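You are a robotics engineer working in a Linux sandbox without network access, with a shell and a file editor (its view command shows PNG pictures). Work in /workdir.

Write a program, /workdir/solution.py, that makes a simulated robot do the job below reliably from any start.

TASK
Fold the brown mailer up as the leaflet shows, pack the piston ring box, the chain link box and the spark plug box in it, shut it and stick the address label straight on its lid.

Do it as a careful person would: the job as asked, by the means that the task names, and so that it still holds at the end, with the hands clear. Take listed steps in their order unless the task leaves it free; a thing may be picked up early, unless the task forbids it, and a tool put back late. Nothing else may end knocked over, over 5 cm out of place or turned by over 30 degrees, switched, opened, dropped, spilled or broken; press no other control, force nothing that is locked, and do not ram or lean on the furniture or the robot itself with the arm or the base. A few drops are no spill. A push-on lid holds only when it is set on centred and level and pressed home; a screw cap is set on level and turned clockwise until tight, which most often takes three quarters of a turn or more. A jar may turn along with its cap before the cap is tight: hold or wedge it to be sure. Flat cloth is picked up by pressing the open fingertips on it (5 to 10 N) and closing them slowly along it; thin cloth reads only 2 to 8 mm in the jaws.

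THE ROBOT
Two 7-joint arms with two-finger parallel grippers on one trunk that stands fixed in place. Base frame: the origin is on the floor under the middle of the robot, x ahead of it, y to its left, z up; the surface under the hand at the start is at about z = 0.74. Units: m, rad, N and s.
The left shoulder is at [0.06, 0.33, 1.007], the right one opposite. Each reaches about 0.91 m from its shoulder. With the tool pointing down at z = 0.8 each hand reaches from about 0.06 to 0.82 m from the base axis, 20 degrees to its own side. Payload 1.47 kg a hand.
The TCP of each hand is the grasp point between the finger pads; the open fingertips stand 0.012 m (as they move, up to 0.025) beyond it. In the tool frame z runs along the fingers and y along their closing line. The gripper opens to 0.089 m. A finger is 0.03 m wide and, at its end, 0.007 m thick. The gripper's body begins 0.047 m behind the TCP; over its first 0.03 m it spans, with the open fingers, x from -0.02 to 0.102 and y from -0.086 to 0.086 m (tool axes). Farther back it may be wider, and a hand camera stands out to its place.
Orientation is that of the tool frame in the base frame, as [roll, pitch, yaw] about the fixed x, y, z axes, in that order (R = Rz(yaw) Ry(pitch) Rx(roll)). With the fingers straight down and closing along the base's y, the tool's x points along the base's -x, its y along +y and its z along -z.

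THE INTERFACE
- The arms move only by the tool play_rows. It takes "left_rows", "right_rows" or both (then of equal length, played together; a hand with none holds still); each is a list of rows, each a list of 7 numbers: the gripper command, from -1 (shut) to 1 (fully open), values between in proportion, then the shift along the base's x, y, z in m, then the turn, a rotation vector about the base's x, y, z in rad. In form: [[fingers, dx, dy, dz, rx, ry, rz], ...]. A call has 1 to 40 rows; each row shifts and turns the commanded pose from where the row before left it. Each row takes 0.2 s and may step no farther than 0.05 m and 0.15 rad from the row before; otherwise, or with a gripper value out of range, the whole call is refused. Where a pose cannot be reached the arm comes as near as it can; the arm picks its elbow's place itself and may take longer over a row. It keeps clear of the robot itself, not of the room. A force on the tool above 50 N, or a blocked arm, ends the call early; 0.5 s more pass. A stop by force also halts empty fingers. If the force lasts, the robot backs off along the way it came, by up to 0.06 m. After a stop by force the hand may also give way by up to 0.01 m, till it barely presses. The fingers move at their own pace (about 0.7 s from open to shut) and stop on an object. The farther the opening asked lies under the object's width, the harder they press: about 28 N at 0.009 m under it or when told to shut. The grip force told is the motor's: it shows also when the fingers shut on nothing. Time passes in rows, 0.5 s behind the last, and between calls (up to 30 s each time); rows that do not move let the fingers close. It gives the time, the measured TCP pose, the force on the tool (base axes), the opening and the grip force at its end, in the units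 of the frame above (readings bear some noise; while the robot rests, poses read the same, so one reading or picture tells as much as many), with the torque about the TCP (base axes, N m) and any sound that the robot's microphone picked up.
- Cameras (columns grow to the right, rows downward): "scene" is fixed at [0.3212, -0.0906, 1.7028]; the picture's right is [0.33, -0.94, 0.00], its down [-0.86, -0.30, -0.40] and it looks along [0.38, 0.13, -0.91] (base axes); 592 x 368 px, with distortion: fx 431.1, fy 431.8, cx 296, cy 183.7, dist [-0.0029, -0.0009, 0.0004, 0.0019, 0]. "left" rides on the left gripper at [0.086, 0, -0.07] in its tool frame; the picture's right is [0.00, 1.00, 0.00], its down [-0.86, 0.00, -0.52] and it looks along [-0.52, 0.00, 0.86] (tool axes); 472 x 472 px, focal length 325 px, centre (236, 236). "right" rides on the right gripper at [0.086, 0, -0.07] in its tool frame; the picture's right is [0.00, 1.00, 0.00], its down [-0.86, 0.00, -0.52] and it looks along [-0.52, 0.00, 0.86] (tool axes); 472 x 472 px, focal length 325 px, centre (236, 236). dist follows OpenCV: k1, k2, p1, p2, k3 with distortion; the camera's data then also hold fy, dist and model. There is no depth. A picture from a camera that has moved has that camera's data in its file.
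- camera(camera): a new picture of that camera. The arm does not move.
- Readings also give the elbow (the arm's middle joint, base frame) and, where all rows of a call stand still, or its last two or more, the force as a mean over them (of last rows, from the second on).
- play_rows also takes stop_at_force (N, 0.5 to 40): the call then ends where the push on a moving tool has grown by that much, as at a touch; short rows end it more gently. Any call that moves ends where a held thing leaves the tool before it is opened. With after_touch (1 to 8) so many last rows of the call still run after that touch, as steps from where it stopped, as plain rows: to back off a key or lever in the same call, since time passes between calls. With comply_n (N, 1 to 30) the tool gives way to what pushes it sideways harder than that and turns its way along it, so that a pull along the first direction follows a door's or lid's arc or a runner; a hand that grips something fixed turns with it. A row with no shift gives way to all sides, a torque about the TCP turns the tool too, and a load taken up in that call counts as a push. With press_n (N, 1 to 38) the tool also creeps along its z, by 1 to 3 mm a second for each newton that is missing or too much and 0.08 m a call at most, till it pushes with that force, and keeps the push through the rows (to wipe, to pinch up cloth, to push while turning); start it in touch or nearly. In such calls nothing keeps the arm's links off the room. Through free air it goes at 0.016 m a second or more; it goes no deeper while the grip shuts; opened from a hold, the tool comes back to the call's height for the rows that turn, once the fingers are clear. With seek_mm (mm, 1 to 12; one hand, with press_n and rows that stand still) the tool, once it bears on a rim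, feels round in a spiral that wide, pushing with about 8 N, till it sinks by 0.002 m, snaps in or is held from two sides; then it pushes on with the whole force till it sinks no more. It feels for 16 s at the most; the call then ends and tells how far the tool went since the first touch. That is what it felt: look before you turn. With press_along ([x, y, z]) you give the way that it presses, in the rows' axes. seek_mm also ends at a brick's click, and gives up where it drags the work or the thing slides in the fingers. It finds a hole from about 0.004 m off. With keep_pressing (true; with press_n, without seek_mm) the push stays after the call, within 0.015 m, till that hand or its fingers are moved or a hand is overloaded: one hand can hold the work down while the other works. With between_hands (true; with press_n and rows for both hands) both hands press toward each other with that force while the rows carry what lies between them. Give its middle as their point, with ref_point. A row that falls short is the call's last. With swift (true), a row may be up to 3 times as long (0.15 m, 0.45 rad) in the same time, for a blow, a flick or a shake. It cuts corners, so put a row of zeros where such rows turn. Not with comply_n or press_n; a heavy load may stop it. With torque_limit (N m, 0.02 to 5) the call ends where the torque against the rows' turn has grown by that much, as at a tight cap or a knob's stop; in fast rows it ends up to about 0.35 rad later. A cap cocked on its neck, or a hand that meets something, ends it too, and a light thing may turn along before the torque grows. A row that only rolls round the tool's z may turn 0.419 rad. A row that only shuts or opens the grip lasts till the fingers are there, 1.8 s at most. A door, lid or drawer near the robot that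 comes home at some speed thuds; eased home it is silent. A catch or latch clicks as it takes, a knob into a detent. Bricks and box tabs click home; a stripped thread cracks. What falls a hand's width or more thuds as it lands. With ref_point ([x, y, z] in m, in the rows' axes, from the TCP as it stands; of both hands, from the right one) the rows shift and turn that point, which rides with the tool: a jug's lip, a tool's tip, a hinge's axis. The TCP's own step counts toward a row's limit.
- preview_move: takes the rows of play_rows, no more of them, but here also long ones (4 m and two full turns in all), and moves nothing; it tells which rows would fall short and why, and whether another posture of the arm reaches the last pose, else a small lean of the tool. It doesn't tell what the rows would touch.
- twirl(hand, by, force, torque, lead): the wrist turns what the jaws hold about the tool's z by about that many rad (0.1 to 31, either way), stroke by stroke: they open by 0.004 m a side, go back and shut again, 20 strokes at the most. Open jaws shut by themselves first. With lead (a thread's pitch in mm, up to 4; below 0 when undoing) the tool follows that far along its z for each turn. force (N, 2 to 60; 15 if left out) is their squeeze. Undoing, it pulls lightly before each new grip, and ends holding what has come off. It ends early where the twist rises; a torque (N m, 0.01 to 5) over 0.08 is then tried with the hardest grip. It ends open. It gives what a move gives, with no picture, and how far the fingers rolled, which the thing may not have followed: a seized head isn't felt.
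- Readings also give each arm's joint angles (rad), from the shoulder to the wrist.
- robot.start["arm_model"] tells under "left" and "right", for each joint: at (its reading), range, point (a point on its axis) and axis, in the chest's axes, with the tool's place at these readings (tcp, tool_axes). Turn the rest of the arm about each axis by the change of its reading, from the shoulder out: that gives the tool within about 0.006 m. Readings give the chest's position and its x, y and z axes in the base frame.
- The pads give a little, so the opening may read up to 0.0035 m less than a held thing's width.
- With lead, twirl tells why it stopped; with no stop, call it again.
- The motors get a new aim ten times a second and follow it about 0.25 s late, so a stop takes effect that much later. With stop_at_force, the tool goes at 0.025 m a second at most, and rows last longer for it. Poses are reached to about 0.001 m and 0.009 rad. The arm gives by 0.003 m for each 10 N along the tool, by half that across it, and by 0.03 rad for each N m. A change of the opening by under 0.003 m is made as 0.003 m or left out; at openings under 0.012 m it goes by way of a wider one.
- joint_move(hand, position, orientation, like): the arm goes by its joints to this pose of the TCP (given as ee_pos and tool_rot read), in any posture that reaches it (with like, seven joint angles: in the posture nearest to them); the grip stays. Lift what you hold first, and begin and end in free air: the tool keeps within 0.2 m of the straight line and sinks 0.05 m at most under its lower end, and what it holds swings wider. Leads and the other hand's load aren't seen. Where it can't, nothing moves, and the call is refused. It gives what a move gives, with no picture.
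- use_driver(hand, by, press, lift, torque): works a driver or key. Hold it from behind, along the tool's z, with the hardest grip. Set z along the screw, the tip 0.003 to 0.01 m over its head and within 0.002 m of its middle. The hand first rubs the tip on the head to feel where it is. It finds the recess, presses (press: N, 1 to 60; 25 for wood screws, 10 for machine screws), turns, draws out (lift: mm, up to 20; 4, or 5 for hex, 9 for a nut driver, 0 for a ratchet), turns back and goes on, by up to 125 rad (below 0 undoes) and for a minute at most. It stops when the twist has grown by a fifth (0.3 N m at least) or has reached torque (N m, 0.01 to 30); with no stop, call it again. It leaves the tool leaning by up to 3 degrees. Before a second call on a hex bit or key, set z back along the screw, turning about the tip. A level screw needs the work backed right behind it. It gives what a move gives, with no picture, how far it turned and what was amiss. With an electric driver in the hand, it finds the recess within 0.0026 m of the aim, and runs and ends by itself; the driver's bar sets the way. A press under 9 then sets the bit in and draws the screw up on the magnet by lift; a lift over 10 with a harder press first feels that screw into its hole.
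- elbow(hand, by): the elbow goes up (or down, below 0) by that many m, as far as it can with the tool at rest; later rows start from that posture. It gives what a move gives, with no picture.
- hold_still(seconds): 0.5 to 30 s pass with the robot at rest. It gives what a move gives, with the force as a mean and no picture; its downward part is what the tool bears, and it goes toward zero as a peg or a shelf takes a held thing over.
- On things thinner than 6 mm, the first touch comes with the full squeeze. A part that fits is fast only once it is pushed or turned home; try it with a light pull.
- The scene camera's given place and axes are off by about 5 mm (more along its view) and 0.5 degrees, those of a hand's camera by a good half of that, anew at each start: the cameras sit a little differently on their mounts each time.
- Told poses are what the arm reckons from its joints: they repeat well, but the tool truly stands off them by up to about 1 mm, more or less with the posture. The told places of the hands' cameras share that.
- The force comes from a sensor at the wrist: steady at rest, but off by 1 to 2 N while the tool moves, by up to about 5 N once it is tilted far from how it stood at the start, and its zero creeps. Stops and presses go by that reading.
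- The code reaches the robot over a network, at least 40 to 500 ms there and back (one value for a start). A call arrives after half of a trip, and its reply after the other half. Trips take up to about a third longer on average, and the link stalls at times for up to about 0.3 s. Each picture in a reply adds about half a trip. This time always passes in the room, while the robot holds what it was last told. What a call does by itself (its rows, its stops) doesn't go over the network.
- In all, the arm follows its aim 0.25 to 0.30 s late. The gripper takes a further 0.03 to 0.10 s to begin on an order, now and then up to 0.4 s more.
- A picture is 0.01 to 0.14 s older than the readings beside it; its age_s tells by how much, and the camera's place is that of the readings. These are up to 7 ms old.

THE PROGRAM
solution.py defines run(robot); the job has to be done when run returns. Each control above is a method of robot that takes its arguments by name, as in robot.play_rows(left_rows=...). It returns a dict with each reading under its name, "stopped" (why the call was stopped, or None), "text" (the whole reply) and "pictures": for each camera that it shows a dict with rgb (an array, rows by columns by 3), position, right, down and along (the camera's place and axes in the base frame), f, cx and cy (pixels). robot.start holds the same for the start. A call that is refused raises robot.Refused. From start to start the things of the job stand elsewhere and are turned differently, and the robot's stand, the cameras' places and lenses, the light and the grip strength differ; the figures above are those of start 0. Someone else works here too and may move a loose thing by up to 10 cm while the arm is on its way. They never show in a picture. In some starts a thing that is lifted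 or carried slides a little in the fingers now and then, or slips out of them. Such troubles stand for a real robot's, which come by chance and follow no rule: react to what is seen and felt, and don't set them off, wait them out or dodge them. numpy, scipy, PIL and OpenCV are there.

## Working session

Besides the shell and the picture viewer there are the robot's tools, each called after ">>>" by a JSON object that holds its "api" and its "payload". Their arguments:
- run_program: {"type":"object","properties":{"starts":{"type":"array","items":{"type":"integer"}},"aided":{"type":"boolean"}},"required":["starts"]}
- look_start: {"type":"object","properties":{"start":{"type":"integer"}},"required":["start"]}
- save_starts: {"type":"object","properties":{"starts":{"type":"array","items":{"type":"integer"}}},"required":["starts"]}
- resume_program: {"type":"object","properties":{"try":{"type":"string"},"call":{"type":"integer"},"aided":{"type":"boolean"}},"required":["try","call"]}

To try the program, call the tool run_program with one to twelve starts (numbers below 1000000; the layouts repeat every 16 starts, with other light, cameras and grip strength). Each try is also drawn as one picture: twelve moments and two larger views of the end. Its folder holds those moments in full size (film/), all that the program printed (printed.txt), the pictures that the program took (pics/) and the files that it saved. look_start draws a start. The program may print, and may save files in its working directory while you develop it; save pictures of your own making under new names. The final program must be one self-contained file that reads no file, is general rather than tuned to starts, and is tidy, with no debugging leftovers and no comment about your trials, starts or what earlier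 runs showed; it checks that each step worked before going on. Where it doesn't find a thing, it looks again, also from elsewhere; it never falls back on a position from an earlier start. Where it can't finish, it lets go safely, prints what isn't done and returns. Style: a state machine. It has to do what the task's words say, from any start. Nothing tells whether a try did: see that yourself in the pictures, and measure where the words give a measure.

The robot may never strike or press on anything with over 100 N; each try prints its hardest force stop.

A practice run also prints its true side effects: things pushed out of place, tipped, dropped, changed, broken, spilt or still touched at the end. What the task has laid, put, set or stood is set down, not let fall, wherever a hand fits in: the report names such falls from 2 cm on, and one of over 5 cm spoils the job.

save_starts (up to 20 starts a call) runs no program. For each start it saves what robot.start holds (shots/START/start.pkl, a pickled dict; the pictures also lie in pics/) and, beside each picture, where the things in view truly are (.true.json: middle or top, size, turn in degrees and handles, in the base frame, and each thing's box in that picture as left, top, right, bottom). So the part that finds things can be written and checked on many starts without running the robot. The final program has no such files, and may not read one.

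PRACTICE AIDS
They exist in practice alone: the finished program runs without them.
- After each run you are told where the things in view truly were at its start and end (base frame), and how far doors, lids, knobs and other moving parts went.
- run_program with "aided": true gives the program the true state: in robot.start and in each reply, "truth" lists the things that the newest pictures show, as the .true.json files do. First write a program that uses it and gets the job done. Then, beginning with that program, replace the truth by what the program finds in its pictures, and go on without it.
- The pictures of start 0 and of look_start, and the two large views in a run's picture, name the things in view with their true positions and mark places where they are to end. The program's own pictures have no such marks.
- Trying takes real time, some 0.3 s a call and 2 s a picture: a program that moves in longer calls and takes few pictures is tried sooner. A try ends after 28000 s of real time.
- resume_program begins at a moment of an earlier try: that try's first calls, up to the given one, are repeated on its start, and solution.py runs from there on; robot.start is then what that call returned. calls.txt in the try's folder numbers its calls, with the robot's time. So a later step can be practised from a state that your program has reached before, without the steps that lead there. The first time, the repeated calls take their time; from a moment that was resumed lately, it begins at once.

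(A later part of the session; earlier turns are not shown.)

```bash
cd /workdir; ls; wc -l src/*; cat dev.sh; awk 'length>120 {print FILENAME": "FNR}' src/[a-y]_*.py
```

```text
bak089
bak095
big.py
clr.py
dev.sh
e.py
ed.py
geo.py
kin.py
last.sh
lib.py
mk.sh
mont.py
pics
runs
shots
solution.py
src
start0
steps.py
t.sh
tmp
   71 src/a_head.py
   82 src/b_model.py
  266 src/c_vision.py
  337 src/d_motion.py
   69 src/e_plan.py
  383 src/f_job.py
  210 src/g_fold.py
   80 src/h_pack.py
  127 src/i_shut.py
  121 src/j_label.py
  101 src/k_main.py
  106 src/z_dev.py
 1953 total
#!/bin/bash
# dev.sh "stopstate,stopstate" ck files...
cd /workdir; cat src/[a-y]_*.py src/z_dev.py > solution.py
python3 - "$@" <<'P'
import sys,os
open('solution.py','a').write(f"MAXTR={os.environ.get('MAXTR',0)}\nOVERRIDE={os.environ.get('OV','')!r}\nSTOP={sys.argv[1].split(',')!r}\nCK={[open(f).read() for f in sys.argv[2:]]!r}\n")
P
python3 -c "import ast;ast.parse(open('solution.py').read())" && (python3 -m pyflakes solution.py 2>/dev/null | head)
src/c_vision.py: 155
src/c_vision.py: 209
src/d_motion.py: 334
src/f_job.py: 98
src/f_job.py: 152
src/f_job.py: 296
src/f_job.py: 297
src/f_job.py: 357
src/g_fold.py: 61
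src/g_fold.py: 72
src/g_fold.py: 108
src/i_shut.py: 56
src/j_label.py: 105
src/j_label.py: 111
src/k_main.py: 37
```

```bash
cd /workdir; cat src/a_head.py src/b_model.py
```

```text
"""Folds the mailer, packs the three boxes, shuts it and sticks the address label on its lid.

Lengths are in mm and angles in degrees. The world frame lies on the table top under the robot's middle:
x to the robot's right, y ahead, z up. A place is (x, y, turn). A hand's pose is
(x, y, z of the shut fingertips, lean of the wrist toward x, toward y, bearing of the hand's camera).
"""
import re
from collections import Counter
from contextlib import suppress
from itertools import product

import cv2
import numpy as np
from scipy import ndimage
from scipy.optimize import least_squares
from scipy.spatial.transform import Rotation

LEFT, RIGHT = -1, 1
SIDES = (LEFT, RIGHT)
NAME = {LEFT: 'left', RIGHT: 'right'}
UP = np.array([0.0, 0.0, 1.0])
BASE_TO_WORLD = np.array([[0.0, -1, 0], [1, 0, 0], [0, 0, 1]])
TABLE_HEIGHT = 740.0


class Trouble(Exception):
    """A step did not go as it should."""


def require(condition, complaint):
    if not condition:
        raise Trouble(complaint)


def sin(angle):
    return np.sin(np.radians(angle))


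def cos(angle):
    return np.cos(np.radians(angle))


def norm(vector):
    return np.linalg.norm(vector, axis=-1)


def wrap(angle, period=360):
    return (angle + period / 2) % period - period / 2


def turned(*vector):
    """The matrix of a rotation vector."""
    return cv2.Rodrigues(np.radians(np.array(vector, float)))[0]


def to_world(place, points):
    """Points (x, y) or (x, y, z) of a thing at this place, in the world frame."""
    points = np.array(points, float)
    points[..., :2] = points[..., :2] @ turned(0, 0, place[2])[:2, :2].T + place[:2]
    return points


def to_local(place, points):
    points = np.array(points, float)
    points[..., :2] = (points[..., :2] - place[:2]) @ turned(0, 0, place[2])[:2, :2]
    return points


def from_base(position):
    return BASE_TO_WORLD @ np.array(position) * 1000 - TABLE_HEIGHT * UP


# Shapes: every thing is a list of convex solids, each given by its corners.

CARD = 3.0
BOXES = {'piston ring box': ('red', (56, 56, 16)), 'chain link box': ('blue', (50, 32, 16)),
         'spark plug box': ('yellow', (78, 20, 20))}
LABEL_SIZE = (90, 70)
FEEDER_HEIGHT = 75.0


def both_halves(outline):
    return outline + [(-x, y) for x, y in reversed(outline)]


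def rectangle(x0, x1, y0, y1):
    return [(x0, y0), (x1, y0), (x1, y1), (x0, y1)]


def prism(outline, low, high):
    return np.array([(x, y, z) for z in (low, high) for x, y in outline], float)


def mailer_panels():
    """name: (the panel it hangs on, a point on its crease, the way from the crease outward, its outlines)."""
    tuck = [(75, 221.6)] + [(55 + 20 * cos(a), 257.7 + 20 * sin(a)) for a in (0, 30, 60, 90)]
    panels = {
        'base': (None, None, None, [rectangle(-91, 91, -54, 54)]),
        'front': ('base', (0, -54), (0, -1), [rectangle(-87.5, 87.5, -116.5, -54)]),
        'back': ('base', (0, 54), (0, 1), [rectangle(-87.5, 87.5, 54, 117.2)]),
        'lid': ('back', (0, 117.2), (0, 1), [rectangle(-79.5, 79.5, 117.2, 221.6)]),
        'tuck': ('lid', (0, 221.6), (0, 1), [both_halves(tuck)]),
    }
    right_half = {
        'front ear': ('front', 87.5, [[(87.5, -56.5), (132.5, -56.5), (136.8, -60), (136.8, -99), (112, -113),
                                       (87.5, -114.5)]]),
        'back ear': ('back', 87.5, [[(87.5, 57), (132.5, 57), (136.8, 60.5), (136.8, 99), (112, 113), (87.5, 115)]]),
        'wing': ('lid', 79.5, [[(79.5, 118.5), (90, 120.5), (105, 129.5), (120, 144.5), (133.2, 164), (133.2, 195.5),
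                                (79.5, 215)]]),
        'outer': ('base', 91, [rectangle(91, 154, -55, 55)]),
        'rim': ('outer', 154, [rectangle(154, 160.7, -53, 53)]),
        'inner': ('rim', 160.7, [[(160.7, -51), (221.2, -48.2), (221.2, 48.2), (160.7, 51)],
                                 rectangle(221, 223.6, 19, 38), rectangle(221, 223.6, -38, -19)]),
    }
    for side in SIDES:
        for name, (parent, x, outlines) in right_half.items():
            panels[name, side] = ((parent, side) if parent in right_half else parent, (side * x, 0), (side, 0),
                                  [[(side * px, py) for px, py in outline] for outline in outlines])
    return {name: (*rest, [prism(outline, 0, CARD) for outline in outlines])
            for name, (*rest, outlines) in panels.items()}


PANELS = mailer_panels()
SWING = {'front': (0, 100), 'back': (0, 100), 'lid': (-60, 92), 'tuck': (-10, 120), 'front ear': (-50, 120),
         'back ear': (-50, 120), 'wing': (-10, 120), 'outer': (0, 91), 'rim': (0, 95), 'inner': (0, 150)}


def swing_of(name):
    """The least and the greatest angle at which a crease can be found."""
    return SWING[name if name in SWING else name[0]]


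def mailer_shape(folds):
    """The mailer with its creases at these angles; those left out lie flat."""
    moves, solids = {}, []
    for name, (parent, crease, outward, flat) in PANELS.items():
        turn, shift = moves.get(parent, (np.eye(3), np.zeros(3)))
        if folds.get(name):
            fold, crease = turned(outward[1] * folds[name], -outward[0] * folds[name], 0), np.r_[crease, CARD / 2]
            turn, shift = turn @ fold, shift + turn @ (crease - fold @ crease)
        moves[name] = turn, shift
        solids += [solid @ turn.T + shift for solid in flat]
    return solids


def block(size, foot=0.0):
    return [prism(rectangle(-size[0] / 2, size[0] / 2, -size[1] / 2, size[1] / 2), foot, foot + size[2])]


def placed(shape, place):
    corners = to_world(place, np.vstack(shape))
    return np.split(corners, np.cumsum([len(solid) for solid in shape])[:-1])
```

```bash
cd /workdir; cat src/c_vision.py
```

```text
# Vision

# Log ratios of red and of blue to green, against those of the table.
HUES = {'table': (0, 0), 'grey': (0.22, 0.12), 'card': (0.39, -0.14), 'red': (0.85, -0.02), 'blue': (-0.12, 0.55),
        'yellow': (0.42, -0.58)}
KINDS = [*HUES, 'white', 'dark']


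class Camera:
    """What is learnt about one camera: the table's colour in its pictures and the error of its mount."""

    def __init__(self):
        self.tint, self.mount = None, np.zeros(6)

    def kinds(self, rgb):
        """The index into KINDS of each pixel."""
        log = np.log(cv2.GaussianBlur(rgb, (0, 0), 0.7) + 4)
        hue, light = log[..., [0, 2]] - log[..., [1]], log.mean(-1)
        if self.tint is None:
            green = np.where((abs(hue[..., 0] - hue[..., 1]) < 0.3) & (light > 3.6), hue.sum(-1), 9)
            self.tint = np.median(np.dstack([hue, light])[green <= np.percentile(green, 5)], 0)
        for _ in range(3):
            table = norm(hue - self.tint[:2]) < 0.07
            if table.mean() > 0.03:
                self.tint = np.r_[np.median(hue[table], 0), np.median(light[table])]
        kinds = np.argmin([norm(hue - self.tint[:2] - known) for known in HUES.values()], 0)
        grey, light = kinds == KINDS.index('grey'), light - self.tint[2]
        shaded = hue[..., 1] - self.tint[1] > 0.4 * light - 0.3
        kinds[(kinds == KINDS.index('yellow')) & shaded] = KINDS.index('card')
        kinds[(grey & (light > 0.4)) | (rgb.min(-1) > 215)] = KINDS.index('white')
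        kinds[(grey & (light < -0.1)) | (light < -1.2)] = KINDS.index('dark')
        return kinds


class View:
    """One picture with its camera."""

    def __init__(self, picture, camera, table):
        self.camera = camera
        self.given_position = from_base(picture['position']) - table * UP
        self.given_axes = BASE_TO_WORLD @ np.array([picture['right'], picture['down'], picture['along']]).T
        self.focal = np.array([picture['f'], picture.get('fy', picture['f'])])
        self.centre = np.array([picture['cx'], picture['cy']]) - 0.5
        self.distortion = np.zeros(5) if picture.get('dist') is None else picture['dist']
        self.rgb = np.asarray(picture['rgb'], np.float32)
        self.kinds = camera.kinds(self.rgb)
        self.card = self.evidence('card')

    @property
    def position(self):
        return self.given_position + self.given_axes @ self.camera.mount[:3]

    def project(self, points):
        seen = (points - self.position) @ self.given_axes @ turned(*self.camera.mount[3:])
        x, y = np.moveaxis(np.clip(seen[..., :2] / np.maximum(seen[..., 2:], 1), -4, 4), -1, 0)
        k1, k2, p1, p2, k3 = self.distortion
        square = np.minimum(x * x + y * y, 3)
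        radial = 1 + square * (k1 + square * (k2 + square * k3))
        return np.stack([x * radial + 2 * p1 * x * y + p2 * (square + 2 * x * x),
                         y * radial + 2 * p2 * x * y + p1 * (square + 2 * y * y)], -1) * self.focal + self.centre

    def mask(self, *kinds):
        return np.isin(self.kinds, [KINDS.index(kind) for kind in kinds]).astype(np.float32)

    def evidence(self, kind):
        """1 where a pixel is of this kind, -1 where it is not, little where the robot may hide it."""
        if kind == 'white':
            return 2 * self.mask(kind) - 1
        return 2 * self.mask(kind) - 1 + self.mask('dark') + 0.7 * self.mask('grey', 'white')

    def unbleach(self, kind):
        """Glare bleaches a box's top: a blob on the table that is in good part of this kind becomes so all over."""
        blobs, count = ndimage.label(self.mask('table', 'dark') == 0)
        shares = ndimage.mean(self.mask(kind), blobs, np.arange(1, count + 1))
        self.kinds[np.r_[False, shares > 0.15][blobs]] = KINDS.index(kind)

    def share(self, points, *kinds):
        """The share of these points that show one of the kinds."""
        return float(sample(self.mask(*kinds), self.project(points)[None]).mean())


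def sample(image, pixels):
    return cv2.remap(image, pixels.astype(np.float32), None, cv2.INTER_LINEAR)


def silhouette(outlines, size):
    """The mask that convex solids cover, from their corners in pixels."""
    mask = np.zeros(size, np.uint8)
    for corners in outlines:
        cv2.fillConvexPoly(mask, cv2.convexHull(np.round(corners * 8).astype(np.int32)), 1, shift=3)
    return mask


def grid(xs, ys, z=0.0):
    return np.stack(np.broadcast_arrays(np.array(xs)[None], np.array(ys)[:, None], z), -1).astype(float)


def search(view, kind, shape, near, reach, turns, cell, level=0.0):
    """The place within reach of near where the shape best matches pixels of its kind, and how well (up to 1)."""
    half, slack = int(norm(np.vstack(shape)[:, :2]).max() / cell) + 12, int(reach / cell)
    span = np.arange(-half - slack, half + slack + 1) * cell
    evidence = sample(view.evidence(kind), view.project(grid(near[0] + span, near[1] + span, level)))
    if kind != 'card':
        evidence = cv2.morphologyEx(evidence, cv2.MORPH_CLOSE, np.ones((int(6 / cell) * 2 + 1,) * 2))
    eye, best = view.position, (None, -1.0)
    for turn in turns:
        shadows = [eye[:2] + (solid - eye)[:, :2] * (eye[2] - level) / np.maximum(eye[2] - solid[:, 2:], 20)
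                   for solid in placed(shape, (*near[:2], turn))]
        inside = silhouette([(shadow - near[:2]) / cell + half for shadow in shadows], (2 * half + 1,) * 2)
        around = cv2.dilate(inside, np.ones((3, 3)), iterations=4) - inside
        pattern = inside / max(inside.sum(), 1) - around / max(around.sum(), 1)
        _, score, _, at = cv2.minMaxLoc(cv2.matchTemplate(evidence, pattern.astype(np.float32) / 2, cv2.TM_CCORR))
        if score > best[1]:
            best = np.r_[near[:2] + (np.array(at) - slack) * cell, turn], score
    return best


def outline_points(view, solids):
    """Points on the solids' joint outline, as weights on their corners, with their pixels and outward normals."""
    pixels = view.project(np.vstack(solids))
    starts = np.cumsum([0] + [len(solid) for solid in solids])
    weights, normals = [], []
    for start, end in zip(starts, starts[1:]):
        hull = start + cv2.convexHull(pixels[start:end].astype(np.float32), returnPoints=False).ravel()
        for first, second in zip(hull, np.roll(hull, -1)):
            along = pixels[second] - pixels[first]
            count = min(int(norm(along) / 4), 60)
            if count:
                part = (np.arange(count) + 0.5) / count
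                weights.append(np.zeros((count, len(pixels))))
                weights[-1][:, first], weights[-1][:, second] = 1 - part, part
                normals.append(np.tile(np.array([along[1], -along[0]]) / norm(along), (count, 1)))
    weights, normals = np.vstack(weights), np.vstack(normals)
    at = view.project(weights @ np.vstack(solids))
    covered = silhouette(np.split(pixels, starts[1:-1]), view.kinds.shape).astype(np.float32)
    keep = sample(covered, at[:, None] + normals[:, None] * np.array([[2.0], [4.0]])).max(1) < 0.5
    keep &= ((at > 4) & (at < np.array(view.kinds.shape[::-1]) - 5)).all(1)
    return weights[keep], at[keep], normals[keep]


def edges(view, solids, kind, beyond, reach):
    """Where the picture passes from kind to one of beyond, near the outline: weights, normals and positions."""
    weights, at, normals = outline_points(view, solids)
    if not len(at):
        return weights, normals, np.zeros(0)
    offsets = np.arange(-reach - 3.5, reach + 4, 0.5)
    line = at[:, None] + offsets[:, None] * normals[:, None]
    inside, outside = (ndimage.uniform_filter1d(sample(view.mask(*kinds), line), 3) for kinds in ([kind], beyond))
    passing = np.minimum(inside[:, 2:-12], outside[:, 12:-2])
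    best = np.argmax((passing > 0.8) * 100.0 - abs(offsets[7:-7]), 1)
    rows = np.arange(len(at))
    found, offset = passing[rows, best] > 0.8, offsets[7:-7][best]
    for _ in range(2):
        colours = sample(view.rgb, at[:, None] + (offset[:, None] + np.arange(-2.5, 3, 0.5))[..., None] * normals[:, None])
        colours -= colours.mean(-1, keepdims=True) * (kind != 'white')
        contrast = colours[:, :1] - colours[:, -1:]
        mix = ((colours - colours[:, -1:]) * contrast).sum(-1) / ((contrast ** 2).sum(-1) + 1)
        offset = offset + (np.clip(mix, 0, 1).sum(1) - 5.5) / 2
    return weights[found], normals[found], ((at * normals).sum(1) + offset)[found]


def fit(views, build, guess, spread, kind, beyond, reaches=(10, 5, 3)):
    """Moves the values that build makes solids of till their outline lies on the pictures' edges.

    Returns the values, how unsure each of them is, and the share of the edges that the outline meets.
    """
    values = guess = np.array(guess, float)
    for reach in reaches:
        found = [(view, *edges(view, build(values), kind, beyond, reach)) for view in views]

        def misses(trial):
            corners = np.vstack(build(trial))
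            return np.concatenate([(view.project(weights @ corners) * normals).sum(1) - positions
                                   for view, weights, normals, positions in found] + [(trial - guess) / spread])

        result = least_squares(lambda change: misses(values + change), np.zeros(len(values)), loss='cauchy',
                               f_scale=reach / 4, diff_step=1e-4, max_nfev=15)
        values = values + result.x
    met = abs(misses(values)[:-len(values)]) < 1.5
    unsure = np.sqrt(np.diag(np.linalg.inv(result.jac.T @ result.jac + 1e-6 * np.eye(len(values)))))
    return values, unsure, met.sum() / (len(met) + 3)


def agreement(views, solids):
    """How many pixels of card the solids cover in the pictures, less the others that they cover."""
    corners, cuts = np.vstack(solids), np.cumsum([len(solid) for solid in solids])[:-1]
    return sum(float(view.card[silhouette(np.split(view.project(corners), cuts), view.card.shape) > 0].sum())
               for view in views)


def fit_mailer(views, place, folds, free, reaches=(10, 5, 3)):
    """The mailer's place and the angles of its free creases, and whether the pictures pin the place down."""
    def build(values):
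        return placed(mailer_shape({**folds, **dict(zip(free, values[3:]))}), values[:3])

    values, unsure, met = fit(views, build, np.r_[place, [folds[name] for name in free]],
                              np.r_[20, 20, 10, [1.5] * len(free)], 'card', ['table'], reaches)
    folds = {**folds, **{name: np.clip(angle, *swing_of(name)) for name, angle in zip(free, values[3:])}}
    return values[:3], folds, met > 0.55 and unsure[:3].max() < 0.8


def scan_folds(views, place, folds, loose):
    """Tries the loose creases through their swing; an angle leaves the expected one only where the pictures say so."""
    expected, folds = folds, dict(folds)
    for step in (6, 2):
        for name in (name for name in PANELS if name in loose):
            low, high = swing_of(name)
            angles = np.arange(low, high, step) if step == 6 else np.clip(folds[name] + np.arange(-14, 15, step), low, high)
            folds[name] = max([folds[name], *angles], key=lambda angle: agreement(
                views, placed(mailer_shape({**folds, name: angle}), place)) - 4 * abs(angle - expected[name]))
    return folds


def calibrate(views, place):
    """Finds the errors of the cameras' mounts from views of the flat mailer, and with them its place."""
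    cameras, flat = list({id(view.camera): view.camera for view in views}.values()), mailer_shape({})

    def build(values):
        for camera, mount in zip(cameras, values[3:].reshape(-1, 6)):
            camera.mount = mount
        return placed(flat, values[:3])

    spread = np.r_[30, 30, 10, np.tile([1, 1, 1, 0.1, 0.1, 0.1], len(cameras))]
    values, _, met = fit(views, build, np.r_[place, np.zeros(6 * len(cameras))], spread, 'card', ['table'],
                         (12, 8, 4, 3))
    return values[:3], met


class Ground:
    """A map of the table top: where its front edge runs, and how far each spot is from things that stand on it."""

    CELL = 5.0
    XS, YS = np.arange(-700, 701, CELL), np.arange(130, 1101, CELL)

    def __init__(self, views, movable, label):
        spots = grid(self.XS, self.YS)
        bare = np.max([sample(view.mask('table'), view.project(spots)) for view in views], 0) > 0.5
        free = bare | (cv2.dilate(self.cover(movable), np.ones((7, 7))) > 0)
        bare = ndimage.binary_opening(bare, iterations=2)[:, abs(self.XS) < 350]
        self.edge = float(np.percentile(self.YS[bare.argmax(0)[bare.any(0)]], 25))
        free[(self.YS > 165) & (self.YS < self.edge + 15)] = True
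        free = ndimage.binary_closing(free, iterations=2)
        free &= self.cover(placed([prism(rectangle(-60, 60, -35, 107), 0, 1)], label)) == 0
        self.distance = self.signed_distance(free)

    def signed_distance(self, free):
        return (ndimage.distance_transform_edt(free) - ndimage.distance_transform_edt(~free)) * self.CELL

    def cells(self, points):
        return (np.asarray(points)[..., :2] - [self.XS[0], self.YS[0]]) / self.CELL

    def cover(self, solids):
        return silhouette([self.cells(solid) for solid in solids], (len(self.YS), len(self.XS)))

    def room(self, points, distance=None):
        """How far these points are from what stands on the table, or from what another map shows."""
        distance = self.distance if distance is None else distance
        column, row = np.moveaxis(np.round(self.cells(points)).astype(int), -1, 0)
        return distance[np.clip(row, 0, len(self.YS) - 1), np.clip(column, 0, len(self.XS) - 1)]

    def distances(self, solids):
        """A map of the distance from these solids; it is below 0 inside them."""
        free = self.cover(solids) == 0
        return np.full(free.shape, 1000.0) if free.all() else self.signed_distance(free)
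```

```bash
cd /workdir; cat src/d_motion.py src/e_plan.py
```

```text
# Motion

TIP = 24.5
WIDE_OPEN = 88.9
FREE_AIR = 92
FINGERS_DOWN = np.diag([1.0, -1, -1])
SHOULDER = {side: np.array([side * 330.0, 60]) for side in SIDES}


def tool_axes(pose):
    return turned(-pose[4], pose[3], 0) @ turned(0, 0, pose[5]) @ FINGERS_DOWN


def pose_of(tip, axes, near):
    """The pose with these tool axes; of its bearings the one next to near."""
    wrist = -axes[:, 2]
    flat = max(norm(wrist[:2]), 1e-9)
    lean = np.degrees(np.arctan2(flat, wrist[2])) * wrist[:2] / flat
    camera = turned(-lean[1], lean[0], 0).T @ axes[:, 0]
    return np.r_[tip, lean, near + wrap(np.degrees(np.arctan2(camera[1], camera[0])) - near)]


def mirrored(side, *poses):
    """Poses written for the right hand, as the hand of this side takes them."""
    return [np.array(pose, float) * [side, 1, 1, side, 1, side] + [0, 0, 0, 0, 0, 90 - 90 * side] for pose in poses]


def moved_pose(pose, place, frame=(0, 0, 0)):
    """A pose that is given for a thing at this place, as it reads in a frame."""
    turn = place[2] - frame[2]
    return np.r_[to_local(frame, to_world(place, pose[:3])), to_world((0, 0, turn), pose[3:5]), pose[5] + turn]


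def at_height(pose, z):
    return np.r_[pose[:2], z, pose[3:]]


def lifted(pose, z):
    return at_height(pose, max(pose[2], z))


def drawn_back(gap):
    """How far the fingertips stand behind the shut ones at this opening."""
    return np.sqrt(55 ** 2 - 8.2 ** 2) - np.sqrt(55 ** 2 - (max(gap, 1.6) / 2 - 9) ** 2)


def corner_drop(pose):
    """How far the lowest corner of the shut fingertips lies under their middle."""
    return abs(tool_axes(pose)[2, :2]) @ [15, 4.8]


def grip_command(gap):
    return float(np.clip(2 * gap / WIDE_OPEN - 1, -1, 1))


class Arms:
    """Both arms, commanded by poses in a work frame that lies at some place on the table."""

    def __init__(self, robot):
        self.robot, self.reply = robot, robot.start
        self.frame, self.table = np.zeros(3), dict.fromkeys(SIDES, 0.0)
        self.pose, self.commanded, self.gap, self.pressing, self.heard = {}, {}, {}, set(), ''
        for hand in SIDES:
            self.sync(hand)
            self.gap[hand] = min(self.opening(hand), WIDE_OPEN)

    def reading(self, hand, name):
        return np.array(self.reply[f'{NAME[hand]}_{name}'])

    def opening(self, hand):
        return float(self.reading(hand, 'finger_gap')) * 1000

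    def force(self, hand):
        return turned(0, 0, -self.frame[2]) @ BASE_TO_WORLD @ self.reading(hand, 'ft_force')

    def tool(self, hand):
        """The measured grasp point and tool axes in the base frame."""
        return self.reading(hand, 'ee_pos'), Rotation.from_euler('xyz', self.reading(hand, 'tool_rot')).as_matrix()

    def measured(self, hand):
        point, axes = self.tool(hand)
        tip = from_base(point + axes[:, 2] * TIP / 1000) - self.table[hand] * UP
        near = self.heading(hand, tip) - hand * np.degrees(self.reading(hand, 'joint angles')[6]) - self.frame[2]
        if hand in self.pose:
            near = self.pose[hand][5]
        return pose_of(to_local(self.frame, tip), turned(0, 0, -self.frame[2]) @ BASE_TO_WORLD @ axes, near)

    @staticmethod
    def heading(hand, point):
        away = point[:2] - SHOULDER[hand]
        return 90 - np.degrees(np.arctan2(away[0], away[1]))

    def sync(self, hand):
        self.pose[hand], self.commanded[hand] = self.measured(hand), self.tool(hand)

    def work_at(self, place):
        """Moves the work frame; the hands stay where they are."""
        self.pose = {hand: moved_pose(pose, self.frame, place) for hand, pose in self.pose.items()}
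        self.frame = np.array(place, float)

    def in_base(self, hand, pose):
        axes = BASE_TO_WORLD.T @ turned(0, 0, self.frame[2]) @ tool_axes(pose)
        tip = BASE_TO_WORLD.T @ (to_world(self.frame, pose[:3]) + (TABLE_HEIGHT + self.table[hand]) * UP)
        return (tip - axes[:, 2] * TIP) / 1000, axes

    def call(self, control, **arguments):
        try:
            self.reply = getattr(self.robot, control)(**arguments)
        except self.robot.Refused as refusal:
            raise Trouble(f'{control} was refused: {refusal}')
        self.heard += ' '.join(re.findall(r'heard.*', self.reply['text']))
        return self.reply.get('stopped') or ''

    def rows(self, hand, steps):
        """Rows through these (pose, gap) steps, and the command that they end on."""
        (point, axes), rows = self.commanded[hand], []
        for pose, gap in steps:
            goal, goal_axes = self.in_base(hand, pose)
            shift = np.round(goal - point, 4)
            turn = np.round(Rotation.from_matrix(goal_axes @ axes.T).as_rotvec(), 3)
            point, axes = point + shift, Rotation.from_rotvec(turn).as_matrix() @ axes
            rows.append([grip_command(gap), *shift.tolist(), *turn.tolist()])
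        return rows, (point, axes)

    def steps(self, paths, step, swing, gaps):
        """Cuts the paths, which have equally many poses, into equally many steps of one row each."""
        steps, last = {hand: [] for hand in paths}, {hand: np.r_[self.pose[hand], self.gap[hand]] for hand in paths}
        for index, poses in enumerate(zip(*paths.values())):
            ways = {hand: np.r_[pose, gaps[index] if gaps else self.gap[hand]] - last[hand]
                    for hand, pose in zip(paths, poses)}
            count = int(np.ceil(max(max(norm(way[:3]) / step, (norm(way[3:5]) + abs(way[5])) / swing, 0.1)
                                    for way in ways.values())))
            for hand, way in ways.items():
                states = last[hand] + np.outer(np.arange(1, count + 1) / count, way)
                steps[hand] += [(state[:6], state[6]) for state in states]
                last[hand] = states[-1]
        return steps

    def play(self, paths, step=30, swing=7.5, still=0, gap=None, gaps=None, **options):
        """Moves one or both hands through poses, by at most step and swing a row.

        gap is an opening to take at once, gaps the openings to reach at the poses. Poses in free air are taken
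        as nearly as the arm reaches. Tells whether a touch that was asked for ended the move.
        """
        paths = {hand: [self.pulled_in(hand, pose) if pose[2] > FREE_AIR else pose for pose in poses]
                 for hand, poses in paths.items()}
        if gap is not None:
            self.gap.update(dict.fromkeys(paths, gap))
        steps = {hand: way + way[-1:] * still for hand, way in self.steps(paths, step, swing, gaps).items()}
        restarts = 0
        while any(steps.values()):
            rows = {hand: self.rows(hand, way[:40]) for hand, way in steps.items()}
            stopped = self.call('play_rows', **{f'{NAME[hand]}_rows': rows[hand][0] for hand in rows}, **options)
            done = 40
            jolt = 'passed its limit' in stopped and any(f'{NAME[hand]} hand' in stopped for hand in self.pressing)
            if ('held thing' in stopped or jolt) and restarts < 4:
                restarts, done = restarts + 1, int(re.search(r'row (\d+)', stopped).group(1)) - 1
                self.take_up_again(next((hand for hand in SIDES if hand not in steps), None))
            elif stopped or 'out of reach' in self.reply['text']:
                for hand in steps if 'as was asked' in stopped else SIDES:
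                    self.sync(hand)
                require('as was asked' in stopped, f'a move was cut short ({stopped or "out of reach"})')
                return True
            else:
                for hand, way in steps.items():
                    self.commanded[hand], (self.pose[hand], self.gap[hand]) = rows[hand][1], way[:40][-1]
                    self.pose[hand] = self.pose[hand].copy()
            steps = {hand: way[done:] for hand, way in steps.items()}
        return False

    def take_up_again(self, idle):
        """A stop drops the commands of both hands: an idle hand that was pressing gets its own back."""
        wanted = self.pose.get(idle)
        for _ in range(4):
            for hand in SIDES:
                self.sync(hand)
            if not idle or norm(wanted[:3] - self.pose[idle][:3]) < 2:
                return
            way = [(pose, self.gap[idle]) for pose in ((self.pose[idle] + wanted) / 2, wanted, wanted)]
            rows, command = self.rows(idle, way)
            if not self.call('play_rows', **{f'{NAME[idle]}_rows': rows}):
                self.pose[idle], self.commanded[idle] = wanted, command
                return
        raise Trouble('the holding hand has lost its hold')

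    def go(self, hand, *poses, **options):
        return self.play({hand: poses}, **options)

    def by(self, hand, *shift, **options):
        return self.go(hand, self.pose[hand] + np.r_[shift, np.zeros(6 - len(shift))], **options)

    def grip(self, hand, gap):
        """Opens or shuts the jaws and tells the opening that they come to."""
        self.by(hand, gap=gap, still=4)
        return self.opening(hand)

    def wait(self, seconds):
        self.call('hold_still', seconds=seconds)

    def track(self, hand, *poses, step=8, most=25):
        """Goes through poses against a load, and makes up for what the arm gives."""
        lag = self.pose[hand][:3] - self.measured(hand)[:3]
        for pose in poses:
            self.go(hand, np.r_[pose[:3] + lag, pose[3:]], step=step)
            lag += pose[:3] - self.measured(hand)[:3]
            lag *= min(1, most / max(norm(lag), 1e-6))

    def plain_posture(self, hand, pose):
        heading = self.heading(hand, to_world(self.frame, pose[:3]))
        return np.radians([hand * (heading - 90), 17, 0, 103, 0, 57, hand * (heading - pose[5] - self.frame[2])])

    def swing_to(self, hand, pose):
        """Goes by the joints to a pose in free air, and arrives in the arm's plain posture."""
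        pose = self.pulled_in(hand, pose)
        point, axes = self.in_base(hand, pose)
        self.call('joint_move', hand=NAME[hand], position=point.tolist(), like=self.plain_posture(hand, pose).tolist(),
                  orientation=Rotation.from_matrix(axes).as_euler('xyz').tolist())
        self.pose[hand] = pose
        self.sync(hand)

    def straighten(self, hand):
        """Brings the arm back to its plain posture if its joints have wound up, and to its pose; for free air."""
        pose = self.pose[hand]
        if abs(self.reading(hand, 'joint angles') - self.plain_posture(hand, pose))[[0, 2, 4, 6]].max() > 0.5:
            with suppress(Trouble):
                self.swing_to(hand, pose)
        if norm(self.measured(hand)[:3] - pose[:3]) > 4:
            self.sync(hand)
            self.go(hand, pose, still=1)

    def give(self, hand, point):
        """The arm's compliance (mm/N) with its fingertips at this point."""
        out = np.r_[np.array(point[:2]) - to_local(self.frame, SHOULDER[hand]), 0]
        out /= norm(out)
        axes = np.array([out, np.cross(UP, out), UP])
        return axes.T @ np.array([[0.55, 0, 0.33], [0, 0.65, 0], [0.33, 0, 0.5]]) @ axes

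    def spare_reach(self, hand, pose):
        """By how much the arm could reach farther out than this pose; 293 mm lie between fingertips and wrist."""
        wrist = to_world(self.frame, np.array(pose[:3]) - 293 * tool_axes(pose)[:, 2])
        return 68 + np.sqrt(max(645 ** 2 - (wrist[2] - 267) ** 2, 0)) - norm(wrist[:2] - SHOULDER[hand])

    def pulled_in(self, hand, pose):
        """The pose, moved toward the shoulder as far as it is out of reach."""
        pose = np.array(pose, float)
        out = pose[:2] - to_local(self.frame, SHOULDER[hand])
        pose[:2] += out / norm(out) * min(self.spare_reach(hand, pose) - 5, 0)
        return pose

    def leaned_in(self, hand, pose, about=0):
        """The pose, leaning toward the robot if it is out of reach; the point this far up the fingers stays."""
        pose = np.array(pose, float)
        while self.spare_reach(hand, pose) < 4 and pose[4] > -45:
            pose += [0, about * sin(1), 0, 0, -1, 0]
        return pose

    def note_table(self, hand, height):
        """The fingertips rest on something this high above the table: corrects the table's height."""
        error = self.measured(hand)[2] - height
        self.table[hand] += error
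        self.pose[hand][2] -= error

    def press(self, spots, force, sideways=(0, 0)):
        """Sets shut fingertips on the flat card, at (x, y, lean, lean, bearing) for each hand, and presses."""
        wanted = np.r_[sideways, force]
        on = {hand: np.r_[spot[:2], CARD + corner_drop(np.r_[0, spot]), spot[2:]] for hand, spot in spots.items()}
        self.play({hand: [pose + np.r_[20 * UP, 0, 0, 0]] for hand, pose in on.items()}, gap=0)
        self.play({hand: [pose + np.r_[5 * UP, 0, 0, 0]] for hand, pose in on.items()}, step=10, still=1)
        idle = {hand: self.force(hand) for hand in on}
        self.play({hand: [pose - np.r_[0.7 * self.give(hand, pose) @ wanted, 0, 0, 0]] for hand, pose in on.items()},
                  step=3, still=1)
        for _ in range(8):
            excess = {hand: self.force(hand) - idle[hand] - wanted for hand in on}
            if max(abs(error).max() for error in excess.values()) < 2.5:
                break
            self.play({hand: [self.pose[hand] + np.r_[np.clip(error * [0.7, 0.7, 0.4], -6, 6), 0, 0, 0]]
                       for hand, error in excess.items()}, step=5, still=1)
        require(all(abs(self.measured(hand)[2] - on[hand][2]) < 4 for hand in on), 'a fingertip is not on the card')
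        self.pressing = set(on)

    def ease_off(self, hands, height):
        """Takes the load off pressing fingertips where they stand, then lifts them."""
        self.pressing = set()
        self.play({hand: [np.r_[self.measured(hand)[:3] + UP, self.pose[hand][3:]]] for hand in hands}, step=4)
        self.play({hand: [self.pose[hand] + np.r_[height * UP, 0, 0, 0]] for hand in hands}, step=20)

    def pry(self, hand, edge, push, bearing, radius, force, angles, inward=None, tilt=0):
        """Lifts a panel from the first of the angles on: the side of the finger bears on its edge and swings up.

        edge is where the flat panel ends, push the way in which the finger bears on it, inward the way to the
        crease and radius the distance to that. The finger rolls by tilt, which takes a corner of it under the edge.
        Tells the last of the angles at which the panel was still felt.
        """
        edge, push, inward = (np.r_[vector, 0.0] for vector in (edge, push, push if inward is None else inward))
        give, correction, rest = self.give(hand, edge), np.zeros(3), angles[0]
        depth = min(radius * sin(rest), 30)

        def load(angle):
            return -force * (push + (push @ inward) * (inward * (cos(angle) - 1) - UP * sin(angle)))

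        def pose(angle, off=0, up=0):
            tip = edge + radius * ((1 - cos(angle)) * inward + sin(angle) * UP) - (15 + off) * push
            tip += 0 if off else correction - give @ load(angle)
            tip[2] = min(tip[2] - 0.5, radius * (1.3 * sin(angle) - 0.3 * sin(rest)) - 0.3) - depth
            roll = tilt * np.interp(angle, (0, 12), (0, 1)) * abs(inward[[1, 0]])
            pose = self.leaned_in(hand, [*tip, *roll, bearing], depth)
            pose[2] = max(pose[2], corner_drop(pose) - 0.8) + up
            return pose

        def bearing_force(angle):
            felt, swing = self.force(hand) - idle, inward * sin(angle) + UP * cos(angle)
            error = felt - load(angle)
            change = 0.8 * give @ (error - (error @ swing) * swing)
            correction[:] += change * min(1, 4 / max(norm(change), 1e-6))
            return felt @ load(angle) / force

        self.go(hand, pose(rest, 9, 15 + depth), gap=0)
        self.go(hand, pose(rest, 9, 4.5), step=8, still=1)
        idle = self.force(hand)
        if depth < 30:
            self.go(hand, pose(rest, 9, -2), step=2, still=1)
            if (self.force(hand) - idle)[2] > 1.5:
                self.note_table(hand, corner_drop(self.pose[hand]))
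        self.go(hand, pose(rest, 9, 0.2), pose(rest, 2, -0.3), pose(rest), step=3, still=1)
        for attempt in range(6):
            if bearing_force(rest) > 0.8 * force:
                break
            require(attempt < 5, 'the fingertip does not meet the edge')
            correction[2] = 0
            self.go(hand, pose(rest), step=3, still=1)
        self.go(hand, pose(rest, up=-1.5))
        for start, end in zip(angles, angles[1:]):
            self.go(hand, *[pose(angle) for angle in np.linspace(start, end, int((end - start) / 2.5) + 2)[1:]], step=10)
            if bearing_force(end) < 0.2 * force:
                return start
        return angles[-1]

# Planning

def at_places(places, points):
    """The points of a thing at each of many places."""
    places = np.asarray(places, float)[..., None, :]
    x, y = np.asarray(points, float)[:, :2].T
    c, s = cos(places[..., 2]), sin(places[..., 2])
    return np.stack([places[..., 0] + c * x - s * y, places[..., 1] + s * x + c * y], -1)


def shortfall(room, wanted):
    return np.maximum(wanted - room, 0).max(-1)


def mailer_rim():
    """Points along the outline of the flat mailer."""
    half = np.array([(0, -116), (112, -114), (137, -99), (137, -56), (223, -48), (223, 48), (137, 56), (133, 195),
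                     (75, 220), (75, 265), (55, 278), (0, 278)], float)
    half = np.vstack([np.linspace(a, b, int(norm(b - a) / 30) + 1, endpoint=False) for a, b in zip(half, half[1:])])
    return np.vstack([half, half * [-1, 1]])


RIM = mailer_rim()
HAND_ROOM = np.array([(side * x, y) for side in SIDES for x, y in (
    (265, -50), (265, 0), (280, 45), (280, 90), (280, 135), (225, 145), (170, 145))] + [(-110, 260), (-125, 300)])


def working_place(ground):
    """Where the flat mailer lies best for folding: square to the robot, in reach, with room for the hands."""
    places = grid(np.arange(-120, 121, 5), ground.edge + np.arange(50, 240, 5)).reshape(-1, 3)
    far_edge = at_places(places, [(-100, 232)])[:, 0]
    cost = (abs(places[:, 0]) * 0.3 + abs(places[:, 1] - 450) * 0.5
            + 5 * shortfall(ground.room(at_places(places, RIM)), 20)
            + 2 * shortfall(ground.room(at_places(places, HAND_ROOM)), 20)
            + 5 * np.maximum(norm(far_edge - SHOULDER[LEFT]) - 708, 0)
            + 40 * (abs(places[:, 1] - 118 - ground.edge) < 16))
    return places[np.argmin(cost)]


def slide_route(ground, start, goal):
    """A way from start to goal, straight or by one stop, on which the flat mailer keeps off other things."""
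    stops = np.vstack([grid(np.arange(-200, 201, 20), ground.edge + np.arange(50, 260, 20), turn).reshape(-1, 3)
                       for turn in np.linspace(start[2], goal[2], 4)] + [goal])
    part = np.linspace(0.1, 1, 10)[:, None, None]
    places = np.concatenate([start + part * (stops - start), stops + part * (goal - stops)])
    length = norm((stops - start) * [1, 1, 2]) + norm((goal - stops) * [1, 1, 2])
    cost = shortfall(ground.room(at_places(places, RIM)), 14).sum(0) + 0.1 * length
    cost[-1] -= 12
    stop = stops[np.argmin(cost)]
    return [goal] if np.array_equal(stop, goal) else [stop, goal]


def drag_spots(ground, folds, start, end):
    """Two spots on panels that lie flat, where the fingertips can press all the way from start to end."""
    spots = [(side * x, 0) for side in SIDES for x in (35, 122, 190)]
    spots += [(x, y) for x in (-50, 0, 50) for y in (-85, 85, 170, 245) if y > 0 or 'front' not in folds]
    ways = at_places(np.linspace(start, end, 4), spots).transpose(1, 0, 2)

    def cost(pair):
        left, right = ways[list(pair)]
        return (np.maximum(230 - (right - left)[:, 0], 0).max() + 0.2 * abs(norm(right - left)[0] - 260)
                + 3 * shortfall(ground.room(np.vstack([left, right])), 70)
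                + 10 * shortfall(np.r_[left[:, 1], right[:, 1]] - ground.edge, 25)
                + 10 * shortfall(-norm(np.vstack([left - SHOULDER[LEFT], right - SHOULDER[RIGHT]])), -690))

    best = min(((i, j) for i in range(len(spots)) for j in range(len(spots)) if i != j), key=cost)
    return {side: np.array(spots[index], float) for side, index in zip(SIDES, best)}
```

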